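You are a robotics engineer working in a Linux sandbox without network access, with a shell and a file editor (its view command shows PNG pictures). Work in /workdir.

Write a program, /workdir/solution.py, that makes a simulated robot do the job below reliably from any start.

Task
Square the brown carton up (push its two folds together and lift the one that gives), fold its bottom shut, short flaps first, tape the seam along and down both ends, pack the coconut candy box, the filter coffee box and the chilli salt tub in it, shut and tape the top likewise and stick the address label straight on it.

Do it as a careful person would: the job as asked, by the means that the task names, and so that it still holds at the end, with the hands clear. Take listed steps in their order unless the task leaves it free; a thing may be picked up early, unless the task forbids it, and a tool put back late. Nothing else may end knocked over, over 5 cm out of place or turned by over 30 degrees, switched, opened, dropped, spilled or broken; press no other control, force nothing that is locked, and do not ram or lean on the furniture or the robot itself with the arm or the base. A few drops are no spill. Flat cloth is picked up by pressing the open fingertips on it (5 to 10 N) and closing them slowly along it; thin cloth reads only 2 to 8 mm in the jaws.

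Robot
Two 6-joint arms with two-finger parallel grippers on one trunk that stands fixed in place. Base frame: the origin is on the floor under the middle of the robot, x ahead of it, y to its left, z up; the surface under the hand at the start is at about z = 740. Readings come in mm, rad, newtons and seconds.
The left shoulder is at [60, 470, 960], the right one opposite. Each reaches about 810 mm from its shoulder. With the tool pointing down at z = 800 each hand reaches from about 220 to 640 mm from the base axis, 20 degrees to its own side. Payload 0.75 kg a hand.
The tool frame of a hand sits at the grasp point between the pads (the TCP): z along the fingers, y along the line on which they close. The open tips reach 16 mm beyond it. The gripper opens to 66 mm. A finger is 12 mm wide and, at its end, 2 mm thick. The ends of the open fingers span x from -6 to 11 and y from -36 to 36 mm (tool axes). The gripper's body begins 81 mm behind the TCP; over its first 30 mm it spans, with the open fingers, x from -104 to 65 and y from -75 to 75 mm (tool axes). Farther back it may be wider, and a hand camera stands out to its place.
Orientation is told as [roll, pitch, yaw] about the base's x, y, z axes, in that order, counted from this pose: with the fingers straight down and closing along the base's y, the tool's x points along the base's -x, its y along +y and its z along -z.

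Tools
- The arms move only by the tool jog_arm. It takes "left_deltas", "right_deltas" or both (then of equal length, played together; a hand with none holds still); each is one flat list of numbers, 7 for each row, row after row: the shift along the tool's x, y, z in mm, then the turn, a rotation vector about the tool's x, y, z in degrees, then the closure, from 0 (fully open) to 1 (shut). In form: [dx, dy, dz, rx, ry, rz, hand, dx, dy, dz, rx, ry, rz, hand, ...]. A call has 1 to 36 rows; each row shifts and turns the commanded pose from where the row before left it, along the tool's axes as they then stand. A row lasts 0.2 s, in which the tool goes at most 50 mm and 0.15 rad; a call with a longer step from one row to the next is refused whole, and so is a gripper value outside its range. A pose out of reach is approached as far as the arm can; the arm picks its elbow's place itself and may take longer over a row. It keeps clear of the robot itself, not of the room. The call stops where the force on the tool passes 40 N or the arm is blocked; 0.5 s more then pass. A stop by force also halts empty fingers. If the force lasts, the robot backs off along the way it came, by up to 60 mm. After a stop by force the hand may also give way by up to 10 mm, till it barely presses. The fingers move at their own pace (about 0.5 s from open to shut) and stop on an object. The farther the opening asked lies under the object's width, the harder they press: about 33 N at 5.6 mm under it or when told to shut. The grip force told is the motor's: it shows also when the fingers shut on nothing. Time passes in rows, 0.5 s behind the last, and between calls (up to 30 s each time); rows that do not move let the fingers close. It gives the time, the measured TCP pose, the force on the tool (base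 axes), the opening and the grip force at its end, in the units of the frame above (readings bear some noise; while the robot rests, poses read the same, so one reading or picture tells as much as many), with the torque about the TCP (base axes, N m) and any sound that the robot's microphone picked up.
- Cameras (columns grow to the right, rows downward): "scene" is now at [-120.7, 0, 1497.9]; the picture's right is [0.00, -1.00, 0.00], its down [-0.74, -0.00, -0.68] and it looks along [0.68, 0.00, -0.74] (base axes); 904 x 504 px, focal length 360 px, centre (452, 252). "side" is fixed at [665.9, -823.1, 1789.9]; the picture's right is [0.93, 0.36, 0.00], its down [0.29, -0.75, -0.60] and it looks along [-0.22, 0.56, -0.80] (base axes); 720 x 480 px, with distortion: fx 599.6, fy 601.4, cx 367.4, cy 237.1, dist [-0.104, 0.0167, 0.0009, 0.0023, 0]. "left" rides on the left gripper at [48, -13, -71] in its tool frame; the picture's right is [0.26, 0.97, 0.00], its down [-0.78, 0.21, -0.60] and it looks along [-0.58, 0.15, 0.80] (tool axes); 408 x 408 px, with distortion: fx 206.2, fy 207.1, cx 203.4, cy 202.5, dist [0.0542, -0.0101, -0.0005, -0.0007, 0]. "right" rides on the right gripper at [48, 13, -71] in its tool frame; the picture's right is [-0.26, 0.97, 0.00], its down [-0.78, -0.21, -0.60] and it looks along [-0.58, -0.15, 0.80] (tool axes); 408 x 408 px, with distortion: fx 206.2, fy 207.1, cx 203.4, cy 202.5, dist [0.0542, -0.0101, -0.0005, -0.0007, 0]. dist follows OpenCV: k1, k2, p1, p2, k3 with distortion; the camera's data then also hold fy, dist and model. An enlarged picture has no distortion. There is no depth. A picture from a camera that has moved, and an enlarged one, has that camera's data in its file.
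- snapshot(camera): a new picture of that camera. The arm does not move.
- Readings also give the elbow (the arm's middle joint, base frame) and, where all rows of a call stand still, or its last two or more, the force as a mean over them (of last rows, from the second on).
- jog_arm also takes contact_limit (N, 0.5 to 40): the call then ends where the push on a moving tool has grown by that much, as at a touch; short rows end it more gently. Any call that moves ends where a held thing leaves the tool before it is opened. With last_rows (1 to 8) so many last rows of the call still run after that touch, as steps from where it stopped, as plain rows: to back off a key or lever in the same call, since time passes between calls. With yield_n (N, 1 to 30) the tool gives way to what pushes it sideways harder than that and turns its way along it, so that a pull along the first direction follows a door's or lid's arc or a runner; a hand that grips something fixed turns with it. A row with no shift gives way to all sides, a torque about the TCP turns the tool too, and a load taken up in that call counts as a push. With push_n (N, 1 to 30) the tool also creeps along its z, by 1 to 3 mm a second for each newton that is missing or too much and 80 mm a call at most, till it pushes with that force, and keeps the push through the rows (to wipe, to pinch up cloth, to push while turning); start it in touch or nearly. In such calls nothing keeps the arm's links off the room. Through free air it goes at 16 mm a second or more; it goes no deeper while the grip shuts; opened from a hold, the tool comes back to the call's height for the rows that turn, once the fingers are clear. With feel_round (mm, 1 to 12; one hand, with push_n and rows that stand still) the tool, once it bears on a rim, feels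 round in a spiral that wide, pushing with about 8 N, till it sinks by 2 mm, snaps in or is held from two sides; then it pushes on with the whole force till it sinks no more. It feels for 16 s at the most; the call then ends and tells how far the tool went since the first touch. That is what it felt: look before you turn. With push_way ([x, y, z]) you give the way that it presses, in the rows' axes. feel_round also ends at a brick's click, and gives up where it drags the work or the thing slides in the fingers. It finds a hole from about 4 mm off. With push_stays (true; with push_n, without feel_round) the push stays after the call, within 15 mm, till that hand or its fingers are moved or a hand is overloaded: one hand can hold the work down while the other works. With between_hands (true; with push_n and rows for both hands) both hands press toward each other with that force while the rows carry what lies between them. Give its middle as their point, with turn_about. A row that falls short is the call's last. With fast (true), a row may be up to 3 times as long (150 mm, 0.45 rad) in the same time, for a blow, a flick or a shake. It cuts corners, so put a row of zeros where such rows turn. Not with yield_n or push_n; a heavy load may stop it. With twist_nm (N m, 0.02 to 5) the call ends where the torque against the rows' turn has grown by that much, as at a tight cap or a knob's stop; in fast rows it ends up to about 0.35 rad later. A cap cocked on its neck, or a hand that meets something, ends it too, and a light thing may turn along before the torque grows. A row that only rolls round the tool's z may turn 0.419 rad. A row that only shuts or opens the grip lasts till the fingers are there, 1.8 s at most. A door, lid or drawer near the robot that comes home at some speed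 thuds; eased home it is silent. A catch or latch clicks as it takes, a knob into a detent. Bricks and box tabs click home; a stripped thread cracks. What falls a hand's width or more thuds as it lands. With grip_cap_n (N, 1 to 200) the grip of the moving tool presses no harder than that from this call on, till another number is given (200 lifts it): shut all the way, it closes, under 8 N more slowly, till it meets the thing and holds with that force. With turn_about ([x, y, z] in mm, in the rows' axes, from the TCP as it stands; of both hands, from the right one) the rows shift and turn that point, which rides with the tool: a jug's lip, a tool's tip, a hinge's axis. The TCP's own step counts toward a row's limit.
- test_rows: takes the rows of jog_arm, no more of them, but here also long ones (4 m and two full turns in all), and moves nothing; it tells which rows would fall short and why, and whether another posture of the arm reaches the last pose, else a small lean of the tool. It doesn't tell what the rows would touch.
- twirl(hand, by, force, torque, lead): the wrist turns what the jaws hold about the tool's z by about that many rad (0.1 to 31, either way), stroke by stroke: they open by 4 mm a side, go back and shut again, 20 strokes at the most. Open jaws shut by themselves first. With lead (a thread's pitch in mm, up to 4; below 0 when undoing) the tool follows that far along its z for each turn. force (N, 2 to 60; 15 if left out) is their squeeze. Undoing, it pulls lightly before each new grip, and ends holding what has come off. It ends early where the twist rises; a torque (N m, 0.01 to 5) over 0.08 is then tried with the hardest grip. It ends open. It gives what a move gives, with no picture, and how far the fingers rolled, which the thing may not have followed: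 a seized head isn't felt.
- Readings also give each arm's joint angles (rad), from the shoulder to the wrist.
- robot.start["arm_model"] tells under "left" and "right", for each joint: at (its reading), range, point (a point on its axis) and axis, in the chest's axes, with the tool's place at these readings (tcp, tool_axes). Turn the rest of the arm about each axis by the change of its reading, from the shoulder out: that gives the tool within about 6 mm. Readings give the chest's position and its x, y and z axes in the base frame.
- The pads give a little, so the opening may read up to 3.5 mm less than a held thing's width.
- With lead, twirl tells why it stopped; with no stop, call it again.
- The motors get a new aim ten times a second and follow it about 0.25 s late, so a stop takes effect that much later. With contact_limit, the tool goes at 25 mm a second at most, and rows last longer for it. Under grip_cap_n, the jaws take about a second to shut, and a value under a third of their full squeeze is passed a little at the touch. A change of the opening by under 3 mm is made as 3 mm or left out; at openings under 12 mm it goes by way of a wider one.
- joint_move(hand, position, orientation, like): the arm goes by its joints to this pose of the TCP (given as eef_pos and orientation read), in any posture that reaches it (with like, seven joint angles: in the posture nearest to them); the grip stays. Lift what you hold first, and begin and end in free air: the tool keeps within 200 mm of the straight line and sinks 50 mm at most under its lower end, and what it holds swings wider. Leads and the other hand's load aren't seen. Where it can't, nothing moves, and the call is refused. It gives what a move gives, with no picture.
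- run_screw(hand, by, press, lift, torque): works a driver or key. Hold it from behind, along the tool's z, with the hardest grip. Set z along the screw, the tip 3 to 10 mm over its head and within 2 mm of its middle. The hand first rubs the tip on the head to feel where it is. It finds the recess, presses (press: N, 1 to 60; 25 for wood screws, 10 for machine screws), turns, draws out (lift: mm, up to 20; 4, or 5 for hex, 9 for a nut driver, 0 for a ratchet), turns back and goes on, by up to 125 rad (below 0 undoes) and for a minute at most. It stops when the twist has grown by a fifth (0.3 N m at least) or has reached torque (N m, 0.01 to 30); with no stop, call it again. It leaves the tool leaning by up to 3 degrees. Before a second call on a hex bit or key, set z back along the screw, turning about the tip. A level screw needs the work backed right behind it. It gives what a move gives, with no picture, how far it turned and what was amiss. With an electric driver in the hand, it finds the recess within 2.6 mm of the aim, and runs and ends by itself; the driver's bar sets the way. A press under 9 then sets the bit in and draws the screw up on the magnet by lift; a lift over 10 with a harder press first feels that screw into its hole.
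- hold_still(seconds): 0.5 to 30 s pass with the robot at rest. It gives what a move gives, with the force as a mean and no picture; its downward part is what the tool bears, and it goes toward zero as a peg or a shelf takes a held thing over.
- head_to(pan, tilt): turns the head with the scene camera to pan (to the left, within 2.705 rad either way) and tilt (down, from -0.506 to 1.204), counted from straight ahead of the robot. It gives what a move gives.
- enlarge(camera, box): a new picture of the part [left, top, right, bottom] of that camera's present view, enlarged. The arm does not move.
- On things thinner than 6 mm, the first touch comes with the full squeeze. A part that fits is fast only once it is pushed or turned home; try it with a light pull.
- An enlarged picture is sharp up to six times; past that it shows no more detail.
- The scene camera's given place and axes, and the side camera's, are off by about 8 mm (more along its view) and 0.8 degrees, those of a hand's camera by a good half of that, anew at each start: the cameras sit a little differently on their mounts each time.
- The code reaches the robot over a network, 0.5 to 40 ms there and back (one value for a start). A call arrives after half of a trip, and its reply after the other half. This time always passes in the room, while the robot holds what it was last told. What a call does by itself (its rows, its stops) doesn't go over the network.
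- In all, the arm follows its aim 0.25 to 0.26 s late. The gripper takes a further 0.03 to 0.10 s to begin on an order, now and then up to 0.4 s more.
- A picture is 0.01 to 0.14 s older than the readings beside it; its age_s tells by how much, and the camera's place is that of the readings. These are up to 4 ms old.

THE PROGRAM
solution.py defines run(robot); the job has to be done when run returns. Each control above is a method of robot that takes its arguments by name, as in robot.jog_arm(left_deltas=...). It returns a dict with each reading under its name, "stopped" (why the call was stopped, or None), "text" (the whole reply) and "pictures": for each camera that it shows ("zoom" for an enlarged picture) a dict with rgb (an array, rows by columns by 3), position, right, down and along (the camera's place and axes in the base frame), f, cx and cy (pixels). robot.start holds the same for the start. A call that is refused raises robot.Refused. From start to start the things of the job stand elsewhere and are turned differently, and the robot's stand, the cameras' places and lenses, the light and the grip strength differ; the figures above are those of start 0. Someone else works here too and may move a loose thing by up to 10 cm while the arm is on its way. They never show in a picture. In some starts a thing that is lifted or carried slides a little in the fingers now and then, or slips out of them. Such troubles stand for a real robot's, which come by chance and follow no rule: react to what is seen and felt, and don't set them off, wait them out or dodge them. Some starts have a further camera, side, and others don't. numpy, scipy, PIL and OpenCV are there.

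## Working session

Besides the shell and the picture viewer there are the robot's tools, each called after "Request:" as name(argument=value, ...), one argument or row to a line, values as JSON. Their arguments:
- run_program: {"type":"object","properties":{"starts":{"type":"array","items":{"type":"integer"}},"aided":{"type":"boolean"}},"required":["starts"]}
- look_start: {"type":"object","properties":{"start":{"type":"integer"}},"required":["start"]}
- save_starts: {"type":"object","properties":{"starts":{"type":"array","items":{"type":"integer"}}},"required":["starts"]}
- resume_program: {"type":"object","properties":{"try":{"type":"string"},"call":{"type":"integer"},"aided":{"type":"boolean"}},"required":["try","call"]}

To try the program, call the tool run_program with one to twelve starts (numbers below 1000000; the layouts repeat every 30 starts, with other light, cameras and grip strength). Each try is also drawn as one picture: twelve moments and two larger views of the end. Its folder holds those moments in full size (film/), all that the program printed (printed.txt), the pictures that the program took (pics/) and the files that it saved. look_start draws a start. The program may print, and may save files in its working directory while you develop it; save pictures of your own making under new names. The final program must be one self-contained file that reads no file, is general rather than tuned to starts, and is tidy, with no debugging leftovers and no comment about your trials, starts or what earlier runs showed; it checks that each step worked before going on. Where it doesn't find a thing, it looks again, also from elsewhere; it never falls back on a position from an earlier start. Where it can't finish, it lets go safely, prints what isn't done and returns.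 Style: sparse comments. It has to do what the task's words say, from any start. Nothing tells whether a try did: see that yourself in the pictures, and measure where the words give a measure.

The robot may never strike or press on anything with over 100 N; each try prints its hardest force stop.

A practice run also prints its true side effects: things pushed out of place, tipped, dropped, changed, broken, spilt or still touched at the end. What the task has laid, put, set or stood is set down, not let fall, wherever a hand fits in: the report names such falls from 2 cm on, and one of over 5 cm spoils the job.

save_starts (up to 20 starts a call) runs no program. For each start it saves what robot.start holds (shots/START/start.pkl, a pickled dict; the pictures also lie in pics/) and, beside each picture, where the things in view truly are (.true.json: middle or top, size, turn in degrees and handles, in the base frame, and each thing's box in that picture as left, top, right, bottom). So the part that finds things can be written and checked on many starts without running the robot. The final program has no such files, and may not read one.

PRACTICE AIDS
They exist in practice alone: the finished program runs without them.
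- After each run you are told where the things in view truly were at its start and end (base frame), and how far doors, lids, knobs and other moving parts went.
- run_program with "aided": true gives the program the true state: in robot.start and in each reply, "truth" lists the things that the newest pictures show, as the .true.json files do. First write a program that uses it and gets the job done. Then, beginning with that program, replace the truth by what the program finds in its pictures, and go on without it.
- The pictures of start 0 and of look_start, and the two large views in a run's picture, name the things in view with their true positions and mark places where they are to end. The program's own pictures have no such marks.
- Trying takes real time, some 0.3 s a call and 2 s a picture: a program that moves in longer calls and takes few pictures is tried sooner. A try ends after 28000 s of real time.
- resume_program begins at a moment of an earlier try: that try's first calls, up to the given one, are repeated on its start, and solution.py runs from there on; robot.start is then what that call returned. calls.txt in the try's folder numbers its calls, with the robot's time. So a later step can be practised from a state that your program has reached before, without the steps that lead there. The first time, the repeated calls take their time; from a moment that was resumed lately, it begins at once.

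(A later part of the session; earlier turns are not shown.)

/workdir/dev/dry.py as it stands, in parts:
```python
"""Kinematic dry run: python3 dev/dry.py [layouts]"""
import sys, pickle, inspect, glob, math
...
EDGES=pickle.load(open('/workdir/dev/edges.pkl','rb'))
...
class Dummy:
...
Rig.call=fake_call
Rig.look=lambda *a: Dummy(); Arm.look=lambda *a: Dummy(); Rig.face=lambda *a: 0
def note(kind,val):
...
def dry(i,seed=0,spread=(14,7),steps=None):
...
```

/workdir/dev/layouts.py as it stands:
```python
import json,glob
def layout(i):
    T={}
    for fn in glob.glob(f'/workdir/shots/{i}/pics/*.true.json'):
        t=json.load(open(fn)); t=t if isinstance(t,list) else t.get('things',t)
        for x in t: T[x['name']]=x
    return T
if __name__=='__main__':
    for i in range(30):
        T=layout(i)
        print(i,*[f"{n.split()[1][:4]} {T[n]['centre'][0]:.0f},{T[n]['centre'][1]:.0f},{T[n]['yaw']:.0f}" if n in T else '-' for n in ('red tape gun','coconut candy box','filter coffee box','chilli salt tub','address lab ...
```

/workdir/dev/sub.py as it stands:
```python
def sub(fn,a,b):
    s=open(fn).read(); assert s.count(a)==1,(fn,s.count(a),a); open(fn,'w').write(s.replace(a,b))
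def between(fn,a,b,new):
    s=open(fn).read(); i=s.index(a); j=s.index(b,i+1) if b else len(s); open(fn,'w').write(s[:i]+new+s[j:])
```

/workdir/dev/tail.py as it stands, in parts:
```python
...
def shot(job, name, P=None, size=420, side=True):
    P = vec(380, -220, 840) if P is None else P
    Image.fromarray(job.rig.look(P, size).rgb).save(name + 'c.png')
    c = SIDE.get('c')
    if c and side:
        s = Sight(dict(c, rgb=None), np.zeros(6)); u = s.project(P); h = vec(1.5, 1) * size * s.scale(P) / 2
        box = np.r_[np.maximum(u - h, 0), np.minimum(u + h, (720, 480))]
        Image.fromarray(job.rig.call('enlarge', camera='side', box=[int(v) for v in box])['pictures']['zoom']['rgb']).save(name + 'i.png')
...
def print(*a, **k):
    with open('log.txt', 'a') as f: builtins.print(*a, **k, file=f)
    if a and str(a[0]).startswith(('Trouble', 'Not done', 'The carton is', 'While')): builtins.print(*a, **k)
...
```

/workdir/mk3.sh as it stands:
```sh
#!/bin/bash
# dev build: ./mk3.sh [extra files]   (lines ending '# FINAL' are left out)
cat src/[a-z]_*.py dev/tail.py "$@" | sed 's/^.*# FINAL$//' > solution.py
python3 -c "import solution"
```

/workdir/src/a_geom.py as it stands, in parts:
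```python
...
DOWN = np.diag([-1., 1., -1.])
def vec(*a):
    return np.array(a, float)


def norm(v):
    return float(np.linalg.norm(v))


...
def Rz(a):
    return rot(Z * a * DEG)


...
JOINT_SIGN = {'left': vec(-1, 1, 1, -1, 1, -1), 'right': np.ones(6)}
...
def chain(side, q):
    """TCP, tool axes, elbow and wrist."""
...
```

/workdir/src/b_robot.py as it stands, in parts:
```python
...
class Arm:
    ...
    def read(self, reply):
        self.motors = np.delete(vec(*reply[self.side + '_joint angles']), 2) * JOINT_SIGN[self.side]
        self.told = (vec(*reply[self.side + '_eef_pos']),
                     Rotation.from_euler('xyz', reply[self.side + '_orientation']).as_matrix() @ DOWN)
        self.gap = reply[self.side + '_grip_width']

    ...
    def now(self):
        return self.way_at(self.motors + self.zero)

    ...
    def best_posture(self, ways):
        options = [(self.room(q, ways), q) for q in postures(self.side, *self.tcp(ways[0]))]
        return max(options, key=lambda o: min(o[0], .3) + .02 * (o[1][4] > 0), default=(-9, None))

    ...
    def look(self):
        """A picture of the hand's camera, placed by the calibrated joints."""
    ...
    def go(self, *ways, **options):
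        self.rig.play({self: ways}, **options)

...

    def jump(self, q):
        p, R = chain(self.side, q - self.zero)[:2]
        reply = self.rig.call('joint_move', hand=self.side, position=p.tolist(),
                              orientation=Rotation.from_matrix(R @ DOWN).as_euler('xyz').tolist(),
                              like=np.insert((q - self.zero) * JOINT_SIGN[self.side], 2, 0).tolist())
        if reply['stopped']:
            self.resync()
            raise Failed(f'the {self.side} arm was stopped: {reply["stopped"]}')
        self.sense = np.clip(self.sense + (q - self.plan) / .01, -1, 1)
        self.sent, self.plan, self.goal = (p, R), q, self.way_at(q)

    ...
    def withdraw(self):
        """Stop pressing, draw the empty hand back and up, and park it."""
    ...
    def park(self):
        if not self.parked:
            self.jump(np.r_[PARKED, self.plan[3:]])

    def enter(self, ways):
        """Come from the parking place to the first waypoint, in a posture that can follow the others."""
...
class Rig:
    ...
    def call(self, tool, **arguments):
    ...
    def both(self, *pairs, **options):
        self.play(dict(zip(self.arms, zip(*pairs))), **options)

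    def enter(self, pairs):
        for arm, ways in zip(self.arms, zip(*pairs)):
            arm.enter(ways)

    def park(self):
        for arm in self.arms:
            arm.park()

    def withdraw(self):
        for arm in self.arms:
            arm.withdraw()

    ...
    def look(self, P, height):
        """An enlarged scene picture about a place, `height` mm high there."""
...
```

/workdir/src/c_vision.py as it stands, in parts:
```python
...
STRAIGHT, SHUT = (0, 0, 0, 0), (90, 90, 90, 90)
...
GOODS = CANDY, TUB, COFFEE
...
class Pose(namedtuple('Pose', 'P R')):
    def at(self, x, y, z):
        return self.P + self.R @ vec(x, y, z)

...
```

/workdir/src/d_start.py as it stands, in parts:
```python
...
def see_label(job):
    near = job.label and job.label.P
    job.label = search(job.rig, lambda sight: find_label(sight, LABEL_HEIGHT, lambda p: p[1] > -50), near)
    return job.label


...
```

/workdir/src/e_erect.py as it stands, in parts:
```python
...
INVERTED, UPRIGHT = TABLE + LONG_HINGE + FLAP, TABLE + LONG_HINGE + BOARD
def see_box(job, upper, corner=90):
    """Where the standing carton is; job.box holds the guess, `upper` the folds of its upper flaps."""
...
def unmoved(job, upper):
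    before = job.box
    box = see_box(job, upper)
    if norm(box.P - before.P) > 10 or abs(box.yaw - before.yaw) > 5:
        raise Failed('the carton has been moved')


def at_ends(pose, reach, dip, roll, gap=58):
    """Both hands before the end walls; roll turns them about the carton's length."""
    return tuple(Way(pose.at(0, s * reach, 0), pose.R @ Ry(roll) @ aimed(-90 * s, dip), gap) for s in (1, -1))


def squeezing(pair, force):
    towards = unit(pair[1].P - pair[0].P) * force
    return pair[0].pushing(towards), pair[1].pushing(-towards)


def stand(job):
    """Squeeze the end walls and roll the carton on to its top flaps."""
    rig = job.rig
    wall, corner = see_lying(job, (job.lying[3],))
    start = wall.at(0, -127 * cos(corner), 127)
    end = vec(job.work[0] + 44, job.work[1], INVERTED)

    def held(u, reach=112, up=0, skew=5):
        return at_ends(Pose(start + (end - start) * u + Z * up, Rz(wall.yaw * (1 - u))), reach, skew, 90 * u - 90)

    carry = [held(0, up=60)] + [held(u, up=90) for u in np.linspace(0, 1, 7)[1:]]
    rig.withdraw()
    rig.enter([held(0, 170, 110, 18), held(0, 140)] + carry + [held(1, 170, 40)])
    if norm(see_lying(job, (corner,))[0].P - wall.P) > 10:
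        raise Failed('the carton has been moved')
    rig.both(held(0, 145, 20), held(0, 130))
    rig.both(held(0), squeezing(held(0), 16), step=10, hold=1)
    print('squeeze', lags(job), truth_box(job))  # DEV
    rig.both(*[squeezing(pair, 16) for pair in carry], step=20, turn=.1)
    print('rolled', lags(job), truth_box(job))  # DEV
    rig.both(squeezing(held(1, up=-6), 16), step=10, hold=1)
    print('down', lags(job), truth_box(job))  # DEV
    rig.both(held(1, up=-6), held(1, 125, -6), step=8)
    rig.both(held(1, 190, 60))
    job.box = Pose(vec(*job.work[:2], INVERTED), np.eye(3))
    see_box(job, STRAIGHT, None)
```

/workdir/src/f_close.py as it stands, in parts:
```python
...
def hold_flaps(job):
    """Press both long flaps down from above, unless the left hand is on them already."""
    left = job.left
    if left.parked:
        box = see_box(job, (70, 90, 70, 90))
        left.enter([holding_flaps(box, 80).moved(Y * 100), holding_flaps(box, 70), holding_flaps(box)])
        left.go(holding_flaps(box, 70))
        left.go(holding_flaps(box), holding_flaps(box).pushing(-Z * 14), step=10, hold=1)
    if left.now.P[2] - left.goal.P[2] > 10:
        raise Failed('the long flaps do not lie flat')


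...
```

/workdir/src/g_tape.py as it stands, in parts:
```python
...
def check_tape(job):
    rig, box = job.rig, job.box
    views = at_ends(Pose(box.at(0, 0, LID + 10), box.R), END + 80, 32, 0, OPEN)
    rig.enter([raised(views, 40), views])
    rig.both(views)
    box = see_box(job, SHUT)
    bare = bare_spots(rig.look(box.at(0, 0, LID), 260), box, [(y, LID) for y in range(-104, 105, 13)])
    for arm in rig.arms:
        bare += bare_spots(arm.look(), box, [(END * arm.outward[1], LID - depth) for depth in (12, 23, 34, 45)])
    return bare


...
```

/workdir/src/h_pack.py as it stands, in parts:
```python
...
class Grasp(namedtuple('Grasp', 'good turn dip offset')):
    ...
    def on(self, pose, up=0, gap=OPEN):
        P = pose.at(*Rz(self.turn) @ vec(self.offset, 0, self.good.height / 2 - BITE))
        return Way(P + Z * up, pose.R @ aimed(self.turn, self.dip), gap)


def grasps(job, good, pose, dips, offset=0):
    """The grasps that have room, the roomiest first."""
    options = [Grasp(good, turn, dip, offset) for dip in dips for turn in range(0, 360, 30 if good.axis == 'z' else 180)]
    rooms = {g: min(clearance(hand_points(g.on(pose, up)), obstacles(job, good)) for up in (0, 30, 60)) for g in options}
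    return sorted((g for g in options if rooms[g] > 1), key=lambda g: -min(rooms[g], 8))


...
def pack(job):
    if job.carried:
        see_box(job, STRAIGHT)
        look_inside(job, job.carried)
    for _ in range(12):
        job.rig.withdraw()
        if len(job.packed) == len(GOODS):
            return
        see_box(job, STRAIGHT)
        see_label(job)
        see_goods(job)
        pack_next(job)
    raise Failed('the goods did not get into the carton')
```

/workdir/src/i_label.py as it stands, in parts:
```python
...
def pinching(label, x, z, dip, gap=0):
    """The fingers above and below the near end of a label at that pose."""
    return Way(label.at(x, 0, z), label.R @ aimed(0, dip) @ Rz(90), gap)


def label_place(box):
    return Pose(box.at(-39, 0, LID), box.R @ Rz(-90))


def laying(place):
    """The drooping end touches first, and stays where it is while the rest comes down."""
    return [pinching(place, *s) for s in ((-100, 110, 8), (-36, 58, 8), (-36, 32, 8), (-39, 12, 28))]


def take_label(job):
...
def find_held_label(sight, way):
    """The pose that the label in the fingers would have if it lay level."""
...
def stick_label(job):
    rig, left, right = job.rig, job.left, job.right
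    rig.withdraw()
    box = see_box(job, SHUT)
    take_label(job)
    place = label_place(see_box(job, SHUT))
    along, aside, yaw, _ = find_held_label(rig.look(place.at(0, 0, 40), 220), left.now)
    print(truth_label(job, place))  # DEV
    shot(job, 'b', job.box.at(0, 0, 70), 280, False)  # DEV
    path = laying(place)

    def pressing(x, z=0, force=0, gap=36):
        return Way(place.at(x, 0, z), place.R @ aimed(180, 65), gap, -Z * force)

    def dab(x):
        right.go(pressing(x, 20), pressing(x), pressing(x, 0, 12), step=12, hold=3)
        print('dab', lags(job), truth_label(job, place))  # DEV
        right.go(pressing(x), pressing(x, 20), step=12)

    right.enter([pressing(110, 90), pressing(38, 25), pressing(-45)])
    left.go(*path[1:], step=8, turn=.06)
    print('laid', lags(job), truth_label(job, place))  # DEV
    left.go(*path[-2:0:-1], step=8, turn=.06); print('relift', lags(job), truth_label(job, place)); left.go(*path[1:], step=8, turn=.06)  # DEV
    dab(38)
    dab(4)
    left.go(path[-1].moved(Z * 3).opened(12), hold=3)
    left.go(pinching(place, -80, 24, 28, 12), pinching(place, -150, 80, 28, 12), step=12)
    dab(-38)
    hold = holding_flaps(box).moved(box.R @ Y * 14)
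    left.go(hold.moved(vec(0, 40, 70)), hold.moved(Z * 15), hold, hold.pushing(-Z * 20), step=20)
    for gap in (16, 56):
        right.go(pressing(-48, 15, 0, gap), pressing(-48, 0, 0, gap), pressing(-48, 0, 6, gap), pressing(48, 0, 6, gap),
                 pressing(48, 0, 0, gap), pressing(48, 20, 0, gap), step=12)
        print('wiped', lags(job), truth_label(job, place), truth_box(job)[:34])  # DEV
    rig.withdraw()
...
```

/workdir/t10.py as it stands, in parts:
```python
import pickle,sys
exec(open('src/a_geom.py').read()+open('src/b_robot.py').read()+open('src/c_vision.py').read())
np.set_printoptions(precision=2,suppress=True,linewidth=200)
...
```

```bash
cd /workdir; cat > /tmp/p.py <<'E'
import sys; sys.path.insert(0,'dev')
from sub import *
between('src/b_robot.py','    def jump(','        if reply[\'stopped\']:','''    def jump(self, q, splits=2):
        """Go to a posture by the joints, in halves if the whole move is refused."""
        p, R = chain(self.side, q - self.zero)[:2]
        try:
            reply = self.rig.call('joint_move', hand=self.side, position=p.tolist(),
                                  orientation=Rotation.from_matrix(R @ DOWN).as_euler('xyz').tolist(),
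                                  like=np.insert((q - self.zero) * JOINT_SIGN[self.side], 2, 0).tolist())
        except Failed:
            print('refused', self.side, self.plan, q, splits)  # DEV
            if not splits:
                raise
            self.jump((self.plan + q) / 2, splits - 1)
            return self.jump(q, splits - 1)
''')
sub('src/g_tape.py',"< .1]","< .07]")
sub('src/e_erect.py',"def stand(job):",'''def centred(job, upper):
    """Where the standing carton is, after setting it back on the work place if it was off that."""
    rig = job.rig
    for _ in range(3):
        box = see_box(job, upper)
        if norm(box.P[:2] - job.work[:2]) < 20 and abs(box.yaw) < 8:
            break
        dip, z = (5, INVERTED) if box.P[2] == INVERTED else (30, UPRIGHT + 8)

        def held(u, reach=112, up=0):
            P = box.P + (job.work - box.P) * u
            return at_ends(Pose(vec(*P[:2], z + up), Rz(box.yaw * (1 - u))), reach, dip, 0)

        carry = [held(0), held(0, up=10), held(.5, up=10), held(1, up=10), held(1, up=-4)]
        rig.withdraw()
        rig.enter([held(0, 170, 80), held(0, 135)] + carry + [held(1, 170, 70)])
        unmoved(job, upper)
        rig.both(held(0, 135, 5))
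        rig.both(held(0), *[squeezing(pair, 14) for pair in carry], carry[-1], held(1, 128, -2), step=10, turn=.06)
        rig.both(held(1, 170, 70))
        job.box = Pose(vec(*job.work[:2], box.P[2]), np.eye(3))
    return see_box(job, upper) if job.box is not box else box


def stand(job):''')
sub('src/f_close.py',"        box = see_box(job, (70, 90, 70, 90))\n","        box = centred(job, (70, 90, 70, 90))\n        job.rig.withdraw()\n")
sub('src/f_close.py',"        see_box(job, STRAIGHT)\n        fold_short_flaps","        centred(job, STRAIGHT)\n        job.rig.withdraw()\n        fold_short_flaps")
sub('src/h_pack.py',"""        see_box(job, STRAIGHT)
        see_label(job)
""","""        centred(job, STRAIGHT)
        job.rig.withdraw()
        see_label(job)
""")
sub('src/i_label.py',"""    box = see_box(job, SHUT)
    take_label(job)
    place = label_place(see_box(job, SHUT))
    along, aside, yaw, _ = find_held_label(rig.look(place.at(0, 0, 40), 220), left.now)
""","""    centred(job, SHUT)
    rig.withdraw()
    take_label(job)
    box = see_box(job, SHUT)
    place = label_place(box)
    along, aside, yaw, _ = find_held_label(rig.look(left.now.P + vec(0, -45, -15), 220), left.now)
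    R = place.R @ Rz(-yaw)
    hand = Pose(place.at(-42 - along, 0, 0) + R @ vec(42, -aside, 0), R)
""")
sub('src/i_label.py',"    path = laying(place)\n","    path = laying(hand)\n")
sub('src/i_label.py',"left.go(pinching(place, -80, 24, 28, 12), pinching(place, -150, 80, 28, 12), step=12)","left.go(pinching(hand, -80, 24, 28, 12), pinching(hand, -150, 80, 28, 12), step=12)")
between('src/i_label.py',"    left.go(*path[-2:0:-1]","    dab(38)","")
sub('src/i_label.py',"    shot(job, 'b', job.box.at(0, 0, 70), 280, False)  # DEV\n","")
E
python3 /tmp/p.py; grep -n "withdraw" src/*.py | cut -c1-110
```

```text
src/b_robot.py:152:    def withdraw(self):
src/b_robot.py:256:    def withdraw(self):
src/b_robot.py:258:            arm.withdraw()
src/e_erect.py:65:        rig.withdraw()
src/e_erect.py:128:    rig.withdraw()
src/e_erect.py:229:        rig.withdraw()
src/e_erect.py:250:    rig.withdraw()
src/f_close.py:103:        job.rig.withdraw()
src/f_close.py:114:        job.rig.withdraw()
src/g_tape.py:176:    left.withdraw()
src/g_tape.py:188:    left.withdraw()
src/h_pack.py:167:        job.rig.withdraw()
src/h_pack.py:171:        job.rig.withdraw()
src/i_label.py:59:    rig.withdraw()
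src/i_label.py:61:    rig.withdraw()
src/i_label.py:93:    rig.withdraw()
src/z_run.py:19:            return job.rig.withdraw()
```

```bash
cd /workdir; cat > /tmp/p.py <<'E'
import sys; sys.path.insert(0,'dev')
from sub import *
between('src/e_erect.py',"def centred(","def stand(job):",'''def set_back(job, upper):
    """Move the standing carton to the work place, between both hands."""
    rig, box = job.rig, job.box
    dip, z = (5, INVERTED) if box.P[2] == INVERTED else (30, UPRIGHT + 8)

    def held(u, reach=112, up=0):
        P = box.P + (job.work - box.P) * u
        return at_ends(Pose(vec(*P[:2], z + up), Rz(box.yaw * (1 - u))), reach, dip, 0)

    carry = [held(0), held(0, up=10), held(.5, up=10), held(1, up=10), held(1, up=-4)]
    rig.withdraw()
    rig.enter([held(0, 170, 80), held(0, 135)] + carry + [held(1, 170, 70)])
    unmoved(job, upper)
    rig.both(held(0, 135, 5))
    rig.both(held(0), *[squeezing(pair, 14) for pair in carry], carry[-1], held(1, 128, -2), step=10, turn=.06)
    rig.both(held(1, 170, 70))
    rig.park()
    job.box = Pose(vec(*job.work[:2], box.P[2]), np.eye(3))


def centred(job, upper):
    """Where the standing carton is, after setting it back if it was off the work place."""
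    box = see_box(job, upper)
    if norm(box.P[:2] - job.work[:2]) < 20 and abs(box.yaw) < 8:
        return box
    set_back(job, upper)
    return see_box(job, upper)


''')
sub('src/f_close.py',"90))\n        job.rig.withdraw()\n","90))\n")
sub('src/f_close.py',"        job.rig.withdraw()\n        fold_short_flaps","        fold_short_flaps")
sub('src/h_pack.py',"STRAIGHT)\n        job.rig.withdraw()\n","STRAIGHT)\n")
sub('src/i_label.py',"SHUT)\n    rig.withdraw()\n","SHUT)\n")
sub('dev/dry.py',"Rig.look=lambda *a: Dummy();","Rig.look=lambda *a,**k: Dummy();")
E
python3 /tmp/p.py; ./mk3.sh; python3 dev/dry.py | cut -c1-260
```

```text
0 | 5turn_over.turn_over.r-things=1 | 6pack.withdraw.r-room=2 | 6pack.withdraw/jump.r-room=2 | ['lgreen', 'rgreen', 'lcard', 'rcard', 'lred', 'rred']
1 | 5turn_over.turn_over.r-things=2 | ['lgreen', 'rgreen', 'lcard', 'rcard', 'lred', 'rred']
2 | ['rgreen', 'lcard', 'rcard', 'lred', 'rred']
3 | ['lgreen', 'rgreen', 'rcard', 'lred', 'rred']
4 | 6pack.pick.l-things=-0 | ['lgreen', 'rgreen', 'lcard', 'rcard', 'lred', 'rred']
5 | 1square_up.square.l-things=3 | 6pack.withdraw.r-room=4 | 6pack.withdraw/jump.r-room=4 | ['lgreen', 'rgreen', 'lcard', 'rcard', 'rred']
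6 | ['lgreen', 'rgreen', 'lcard', 'rcard', 'lred', 'rred']
7 | ['rgreen', 'lcard', 'rcard', 'lred', 'rred']
8 | 6pack.withdraw.r-room=3 | 6pack.withdraw/jump.r-room=3 | ['lgreen', 'rgreen', 'lcard', 'rcard', 'lred', 'rred']
9 | ['lgreen', 'rgreen', 'lcard', 'rcard', 'lred', 'rred']
10 | ['lgreen', 'rgreen', 'lcard', 'rcard', 'lred', 'rred']
11 | 4tape.stroke.r-room=-2 | ['lgreen', 'rgreen', 'lcard', 'rcard', 'lred', 'rred']
12 | ['rgreen', 'lcard', 'rcard', 'lred', 'rred']
13 | 1square_up.crack.r-things=-1 | 5turn_over.turn_over.r-things=-0 | ['lgreen', 'rgreen', 'rcard', 'lred', 'rred']
14 | FAIL 6pack ['pack'] the goods did not get into the carton | 5turn_over.turn_over.r-things=-0 | ['lcard', 'rcard', 'lred', 'rred', 'draggreen', 'draggreen', 'draggreen', 'draggreen', 'draggreen', 'draggreen', 'draggreen', 'draggreen']
15 | 1square_up.square.l-things=3 | ['rgreen', 'lcard', 'rcard', 'lred', 'rred']
16 | 3shut.crease/jump.r-jumpbox=5 | 6pack.pick.l-things=2 | ['lgreen', 'rgreen', 'lcard', 'rcard', 'lred', 'rred']
17 | ['lgreen', 'rgreen', 'lcard', 'rcard', 'rred']
18 | ['lgreen', 'rgreen', 'lcard', 'rcard', 'lred', 'rred']
19 | 1square_up.square.l-things=1 | 5turn_over.turn_over.r-things=-0 | ['rcard', 'lred', 'rred', 'draggreen', 'draggreen', 'rgreen']
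20 | ['lgreen', 'rgreen', 'lcard', 'rcard', 'lred', 'rred']
21 | ['rgreen', 'lcard', 'rcard', 'lred', 'rred']
22 | 6pack.withdraw.r-room=2 | 6pack.withdraw/jump.r-room=2 | ['rgreen', 'lcard', 'rcard', 'lred', 'rred']
23 | ['lgreen', 'rgreen', 'lcard', 'rcard', 'lred', 'rred']
24 | 1square_up.make_room.r-things=-9 | 1square_up.withdraw.r-things=-3 | 1square_up.crack.r-things=-7 | 1square_up.square.r-things=1 | 6pack.withdraw.r-room=4 | 6pack.withdraw/jump.r-room=4 | ['lgreen', 'rgreen', 'lcard', 'rcard', 'lred', 'rred']
25 | 1square_up.square.l-things=-2 | 6pack.pick.l-things=3 | ['rgreen', 'lcard', 'rcard', 'lred', 'rred']
26 | 1square_up.square.l-things=2 | ['lcard', 'rcard', 'rred', 'draggreen', 'lgreen', 'rgreen']
27 | 1square_up.square.l-things=3 | 2stand.stand.l-things=1 | ['rgreen', 'lcard', 'rcard', 'lred', 'rred']
28 | 3shut.crease/jump.r-jumpbox=7 | ['lgreen', 'rgreen', 'lcard', 'rcard', 'lred', 'rred']
29 | ['lgreen', 'rgreen', 'lcard', 'rcard', 'lred', 'rred']
```

```bash
cd /workdir; cat > /tmp/d.py <<'E'
import sys; sys.argv=['x']
exec(open('/workdir/dev/dry.py').read().split("if __name__")[0])
for i in (14,19,26):
    T=layout(i); print(i,[(g.colour,T[g.name]['centre'][:2],T[g.name]['yaw']) for g in GOODS],T['address label']['centre'],T['address label']['yaw'],EDGES.get(i))
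_d=drag
def drag(job,good):
    p=job.goods[good]; print('drag',good.colour,p.P.round(),round(p.yaw),[g[1:] for g in grasps(job,good,p,(85,70,65,55,45))],[round(job.left.best_posture([g.on(p,90),g.on(p)])[0],2) for g in grasps(job,good,p,(85,70,55,45))]); _d(job,good)
for i in (14,19,26): print(dry(i))
E
python3 /tmp/d.py | cut -c1-260
```

```text
14 [('green', [340.0, 151.0], -47.0), ('card', [428.0, 280.0], 5.0), ('red', [300.0, 336.0], 100.0)] [505.0, 210.0, 815.0] -90.0 241
19 [('green', [553.0, 45.0], -179.0), ('card', [398.0, 83.0], -168.0), ('red', [340.0, 293.0], -140.0)] [559.0, 162.0, 815.0] -78.0 232
26 [('green', [573.0, 41.0], 162.0), ('card', [466.0, 280.0], 131.0), ('red', [383.0, 49.0], -111.0)] [555.0, 160.0, 815.0] -90.0 274
drag green [340. 151. 757.] -47 [(0, 85, 0), (180, 85, 0), (0, 70, 0), (180, 70, 0), (0, 65, 0), (180, 65, 0), (0, 55, 0), (180, 55, 0), (0, 45, 0), (180, 45, 0)] [np.float64(0.65), np.float64(-0.06), np.float64(0.64), np.float64(-0.07), np.float64(-0.52), np.
drag green [332. 195. 757.] -47 [(0, 85, 0), (180, 85, 0), (0, 70, 0), (180, 70, 0), (0, 65, 0), (180, 65, 0), (0, 55, 0), (180, 55, 0), (0, 45, 0), (180, 45, 0)] [np.float64(0.64), np.float64(-0.06), np.float64(0.64), np.float64(-0.07), np.float64(-0.81), np.
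drag green [340. 151. 757.] -47 [(0, 85, 0), (180, 85, 0), (0, 70, 0), (180, 70, 0), (0, 65, 0), (180, 65, 0), (0, 55, 0), (180, 55, 0), (0, 45, 0), (180, 45, 0)] [np.float64(0.65), np.float64(-0.06), np.float64(0.64), np.float64(-0.07), np.float64(-0.52), np.
drag green [332. 195. 757.] -47 [(0, 85, 0), (180, 85, 0), (0, 70, 0), (180, 70, 0), (0, 65, 0), (180, 65, 0), (0, 55, 0), (180, 55, 0), (0, 45, 0), (180, 45, 0)] [np.float64(0.64), np.float64(-0.06), np.float64(0.64), np.float64(-0.07), np.float64(-0.81), np.
drag green [340. 151. 757.] -47 [(0, 85, 0), (180, 85, 0), (0, 70, 0), (180, 70, 0), (0, 65, 0), (180, 65, 0), (0, 55, 0), (180, 55, 0), (0, 45, 0), (180, 45, 0)] [np.float64(0.65), np.float64(-0.06), np.float64(0.64), np.float64(-0.07), np.float64(-0.52), np.
drag green [332. 195. 757.] -47 [(0, 85, 0), (180, 85, 0), (0, 70, 0), (180, 70, 0), (0, 65, 0), (180, 65, 0), (0, 55, 0), (180, 55, 0), (0, 45, 0), (180, 45, 0)] [np.float64(0.64), np.float64(-0.06), np.float64(0.64), np.float64(-0.07), np.float64(-0.81), np.
drag green [340. 151. 757.] -47 [(0, 85, 0), (180, 85, 0), (0, 70, 0), (180, 70, 0), (0, 65, 0), (180, 65, 0), (0, 55, 0), (180, 55, 0), (0, 45, 0), (180, 45, 0)] [np.float64(0.65), np.float64(-0.06), np.float64(0.64), np.float64(-0.07), np.float64(-0.52), np.
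drag green [332. 195. 757.] -47 [(0, 85, 0), (180, 85, 0), (0, 70, 0), (180, 70, 0), (0, 65, 0), (180, 65, 0), (0, 55, 0), (180, 55, 0), (0, 45, 0), (180, 45, 0)] [np.float64(0.64), np.float64(-0.06), np.float64(0.64), np.float64(-0.07), np.float64(-0.81), np.
["FAIL 6pack ['pack'] the goods did not get into the carton", '5turn_over.turn_over.r-things=-0']
drag green [553.  45. 757.] -179 [] []
drag green [545.   1. 757.] -179 [(0, 85, 0), (180, 85, 0), (0, 70, 0), (180, 70, 0), (0, 65, 0), (180, 65, 0), (0, 55, 0), (180, 55, 0), (0, 45, 0), (180, 45, 0)] [-9, -9, -9, -9, -9, np.float64(-0.01), -9, np.float64(0.05)]
['1square_up.square.l-things=1', '5turn_over.turn_over.r-things=-0']
drag green [573.  41. 757.] -198 [(0, 45, 0), (0, 55, 0), (0, 65, 0), (0, 70, 0)] [-9, -9, -9]
['1square_up.square.l-things=2']
```

```bash
cd /workdir && ls && wc -l src/*.py dev/tail.py && cat mk3.sh mkfinal.sh
```

```text
dev
fitk.py
fitlag.py
fitlag2.py
lay.py
mk.sh
mk2.sh
mk3.sh
mkfinal.sh
mont.py
pics
runs
shots
solution.py
src
st.py
stages.txt
stages2.txt
start0
t1.py
t10.py
t11.py
t12.py
t13.py
t2.py
t3.py
t4.py
t5.py
t6.py
t7.py
t8.py
t9.py
tab.py
v
  153 src/a_geom.py
  272 src/b_robot.py
  343 src/c_vision.py
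  164 src/d_start.py
  269 src/e_erect.py
  118 src/f_close.py
  254 src/g_tape.py
  174 src/h_pack.py
  102 src/i_label.py
   47 src/z_run.py
  136 dev/tail.py
 2032 total
#!/bin/bash
# dev build: ./mk3.sh [extra files]   (lines ending '# FINAL' are left out)
cat src/[a-z]_*.py dev/tail.py "$@" | sed 's/^.*# FINAL$//' > solution.py
python3 -c "import solution"
#!/bin/bash
# final build: drops '# DEV' lines
cat src/[a-z]_*.py | grep -v '# DEV$' | sed 's/  # FINAL$//' > solution.py
python3 -c "import solution"
```

```bash
cd /workdir && cat src/h_pack.py
```

```text
# ---------------------------------------------------------------- packing

BITE, PACKING_DIP, FLOOR = 16, 65, -SHORT_HINGE

# The right end stays empty, for the short flap there is bent far in.
Slot = namedtuple('Slot', 'x y azimuth roll offset')
SLOTS = {CANDY.name: Slot(27, 48, 0, 14, 14), TUB.name: Slot(-49, -10, 180, 0, 0), COFFEE.name: Slot(32, -10, 0, 0, 0)}


def footprint(good, pose):
    return pose.place(cuboid(np.linspace(-.5, .5, 7) * good.length, np.linspace(-.5, .5, 3) * good.width, (0,)))


class Grasp(namedtuple('Grasp', 'good turn dip offset')):
    """How the fingers take a good across its width."""

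    def on(self, pose, up=0, gap=OPEN):
        P = pose.at(*Rz(self.turn) @ vec(self.offset, 0, self.good.height / 2 - BITE))
        return Way(P + Z * up, pose.R @ aimed(self.turn, self.dip), gap)


def grasps(job, good, pose, dips, offset=0):
    """The grasps that have room, the roomiest first."""
    options = [Grasp(good, turn, dip, offset) for dip in dips for turn in range(0, 360, 30 if good.axis == 'z' else 180)]
    rooms = {g: min(clearance(hand_points(g.on(pose, up)), obstacles(job, good)) for up in (0, 30, 60)) for g in options}
    return sorted((g for g in options if rooms[g] > 1), key=lambda g: -min(rooms[g], 8))


def into_carton(job, grasp, pose):
    box, (x, y, azimuth, roll, _) = job.box, SLOTS[grasp.good.name]
    R = box.R @ Rx(roll) @ aimed(azimuth, PACKING_DIP)
    low = FLOOR + grasp.good.height - BITE + 2 + roll / 3
    stops = (x / 2, y / 3, 185), (x * .7, y / 2, 100), (x * .9, y / 2, 30), (x, y, low + 20), (x, y, low)
    lifted = grasp.on(pose, 90, 0)
    beside = box.at(10, 205, 185) if pose.P[1] > box.P[1] + 205 else vec(*pose.P[:2], box.P[2] + 185)
    return [lifted, Way(beside, lifted.towards(Way(ZERO, R), 2)[0].R, 0)] + [Way(box.at(*stop), R, 0) for stop in stops]


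def looking_in(job, good):
    azimuth = SLOTS[good.name].azimuth
    return Way(job.box.at(15 * cos(azimuth), 0, 180), job.box.R @ aimed(azimuth, 103), OPEN)


def packing_grasp(job, good, pose):
    for grasp in grasps(job, good, pose, (PACKING_DIP,), SLOTS[good.name].offset):
        if job.right.best_posture([grasp.on(pose, 90), grasp.on(pose)] + into_carton(job, grasp, pose) + [looking_in(job, good)])[0] > .08:
            return grasp


def handover(job, good):
    """A grasp for the left hand and a free place where the right hand can take the good."""
    pose, blocks = job.goods[good], obstacles(job, good)
    options = [g for g in grasps(job, good, pose, (85, 70, 55, 45))
               if job.left.best_posture([g.on(pose, 90), g.on(pose)])[0] > .08]
    places = [(x, y, yaw) for x in range(300, 521, 25) for y in range(-20, 171, 25) for yaw in (0, 30, 60) if x > job.edge + 50]
    for x, y, yaw in sorted(places, key=lambda p: math.hypot(p[0] - job.work[0], p[1] - 50) + abs(p[2] - 30)):
        there = Pose(vec(x, y, pose.P[2]), Rz(yaw))
        if not options or clearance(footprint(good, there), blocks) < 22 or not packing_grasp(job, good, there):
            continue
        for grasp in options:
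            for turn in (0, -60) if good.axis == 'z' else (0, 180):
                place = Pose(there.P, there.R @ Rz(turn - grasp.turn))
                ways = [grasp.on(pose, 90), grasp.on(pose), grasp.on(pose, 90), grasp.on(place, 90), grasp.on(place)]
                if clearance(hand_points(ways[-1]), blocks) > 5 and job.left.best_posture(ways)[0] > .08:
                    return grasp, place


def pick(job, arm, grasp, onward):
    """Take the good, if a last look from close by still finds it in its place."""
    good, pose = grasp.good, job.goods[grasp.good]
    arm.enter([grasp.on(pose, 90), grasp.on(pose)] + onward)
    arm.go(grasp.on(pose, 42), step=20)
    seen, quality = fit_good(arm.look(), good, [(*pose.P[:2], pose.yaw)], TABLE, ['table'])
    print('close', arm.side, good.colour, grasp[1:], (seen.P - pose.P).round(1)[:2], round(wrap(seen.yaw - pose.yaw), 1), round(quality, 2), truth_good(job, good, pose))  # DEV
    if quality < .7 or norm(seen.P - pose.P) > 16 or abs(wrap(seen.yaw - pose.yaw)) > 12:
        raise Failed(f'the {good.name} has been moved')
    arm.go(grasp.on(pose, 26), grasp.on(pose, 8), step=8)
    if arm.now.P[2] - arm.goal.P[2] < 5:
        arm.go(grasp.on(pose), step=8)
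        arm.grip(0, grip_cap_n=10)
    print('gripped', lags(job), truth_good(job, good, pose))  # DEV
    if min(abs(arm.gap + 1.5 - size) for size in (good.width, good.height)) > 4:
        arm.grip(OPEN)
        raise Failed(f'the {good.name} is not in the fingers')


def carry(job, arm, good, ways):
    """Carry the good along the waypoints and let go of it at the last."""
    arm.load = TIP, Z * 1.2
    try:
        arm.go(*ways[:-2], step=22)
        arm.go(*ways[-2:], step=12)
    finally:
        print('carried', lags(job), truth_good(job, good, job.box), truth_box(job)[:45])  # DEV
        arm.load = ZERO, ZERO
        arm.grip(min(OPEN, max(arm.gap, good.width) + 12))


def drag(job, good):
    """Slide a good that is hemmed in to where it has more room, under the fingertips."""
    left, pose, blocks = job.left, job.goods[good], obstacles(job, good)

    def worth(shift):
        rooms = [clearance(footprint(good, pose) + shift * u, blocks) for u in (.25, .5, .75, 1)]
        end = pose.P + shift
        free = min(rooms) > 0 and end[0] > job.edge + 50
        return free, min(rooms[-1], 70) - norm(end[:2] - (job.work[0], 170)) / 5

    shift = max((Rz(a) @ X * length for a in range(0, 360, 20) for length in (45, 90)), key=worth)
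    top = Way(pose.at(0, 0, good.height / 2), aimed(heading(pose.P - SHOULDER['left']), 62), 16)
    path = [top.moved(Z * 15), top.pushing(-Z * 5), top.moved(shift).pushing(unit(shift) * 2 - Z * 5), top.moved(shift + Z * 20)]
    left.enter([top.moved(Z * 90)] + path)
    left.go(*path, step=10)


def look_inside(job, good):
    """Count the good as packed if the carton shows more of its colour from above than the others account for."""
    right, box, view = job.right, job.box, looking_in(job, good)
    if right.parked:
        right.enter([view.moved(Z * 20), view])
    right.go(view)
    sight = right.look()
    Image.fromarray(sight.rgb).save(f'in{job.rig.n}.png')  # DEV

    def colour(g):
        return 'green' if g.colour == 'green' else 'warm'

    def top(g):
        return g.length * g.width * (math.pi / 4 if g.axis == 'z' else 1)

    inside = sight.draw([box.place(cuboid((-80, 80), (-110, 110), (FLOOR, FLOOR + 55)))]) > 0
    shown = sum(area for area, _ in sight.blobs(sight.colour(colour(good)) & inside, box.P[2] + FLOOR + 40, 300))
    print('inside', good.colour, round(shown), [round(top(g)) for g in job.packed + [good]], truth_good(job, good, box))  # DEV
    if shown > sum(top(g) for g in job.packed if colour(g) == colour(good)) + .4 * top(good):
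        job.packed.append(good)
    job.carried = None


def pack_next(job):
    """Pack the first good that can be got at, or bring it nearer to that."""
    left, right = job.left, job.right
    for good, pose in job.goods.items():
        if grasp := packing_grasp(job, good, pose):
            ways = into_carton(job, grasp, pose)
            pick(job, right, grasp, ways + [looking_in(job, good)])
            job.carried = good
            carry(job, right, good, ways)
            right.go(*[way.opened(right.goal.gap) for way in ways[-2:1:-1]], step=20)
            return look_inside(job, good)
        if plan := handover(job, good):
            grasp, place = plan
            ways = [grasp.on(pose, 90, 0), grasp.on(place, 90, 0), grasp.on(place, 15, 0), grasp.on(place, -1, 0)]
            pick(job, left, grasp, ways)
            job.goods[good] = place
            carry(job, left, good, ways)
            return left.shift(Z * 90, step=20)
    drag(job, next(iter(job.goods)))


def pack(job):
    if job.carried:
        see_box(job, STRAIGHT)
        look_inside(job, job.carried)
    for _ in range(12):
        job.rig.withdraw()
        if len(job.packed) == len(GOODS):
            return
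        centred(job, STRAIGHT)
        see_label(job)
        see_goods(job)
        pack_next(job)
    raise Failed('the goods did not get into the carton')
```

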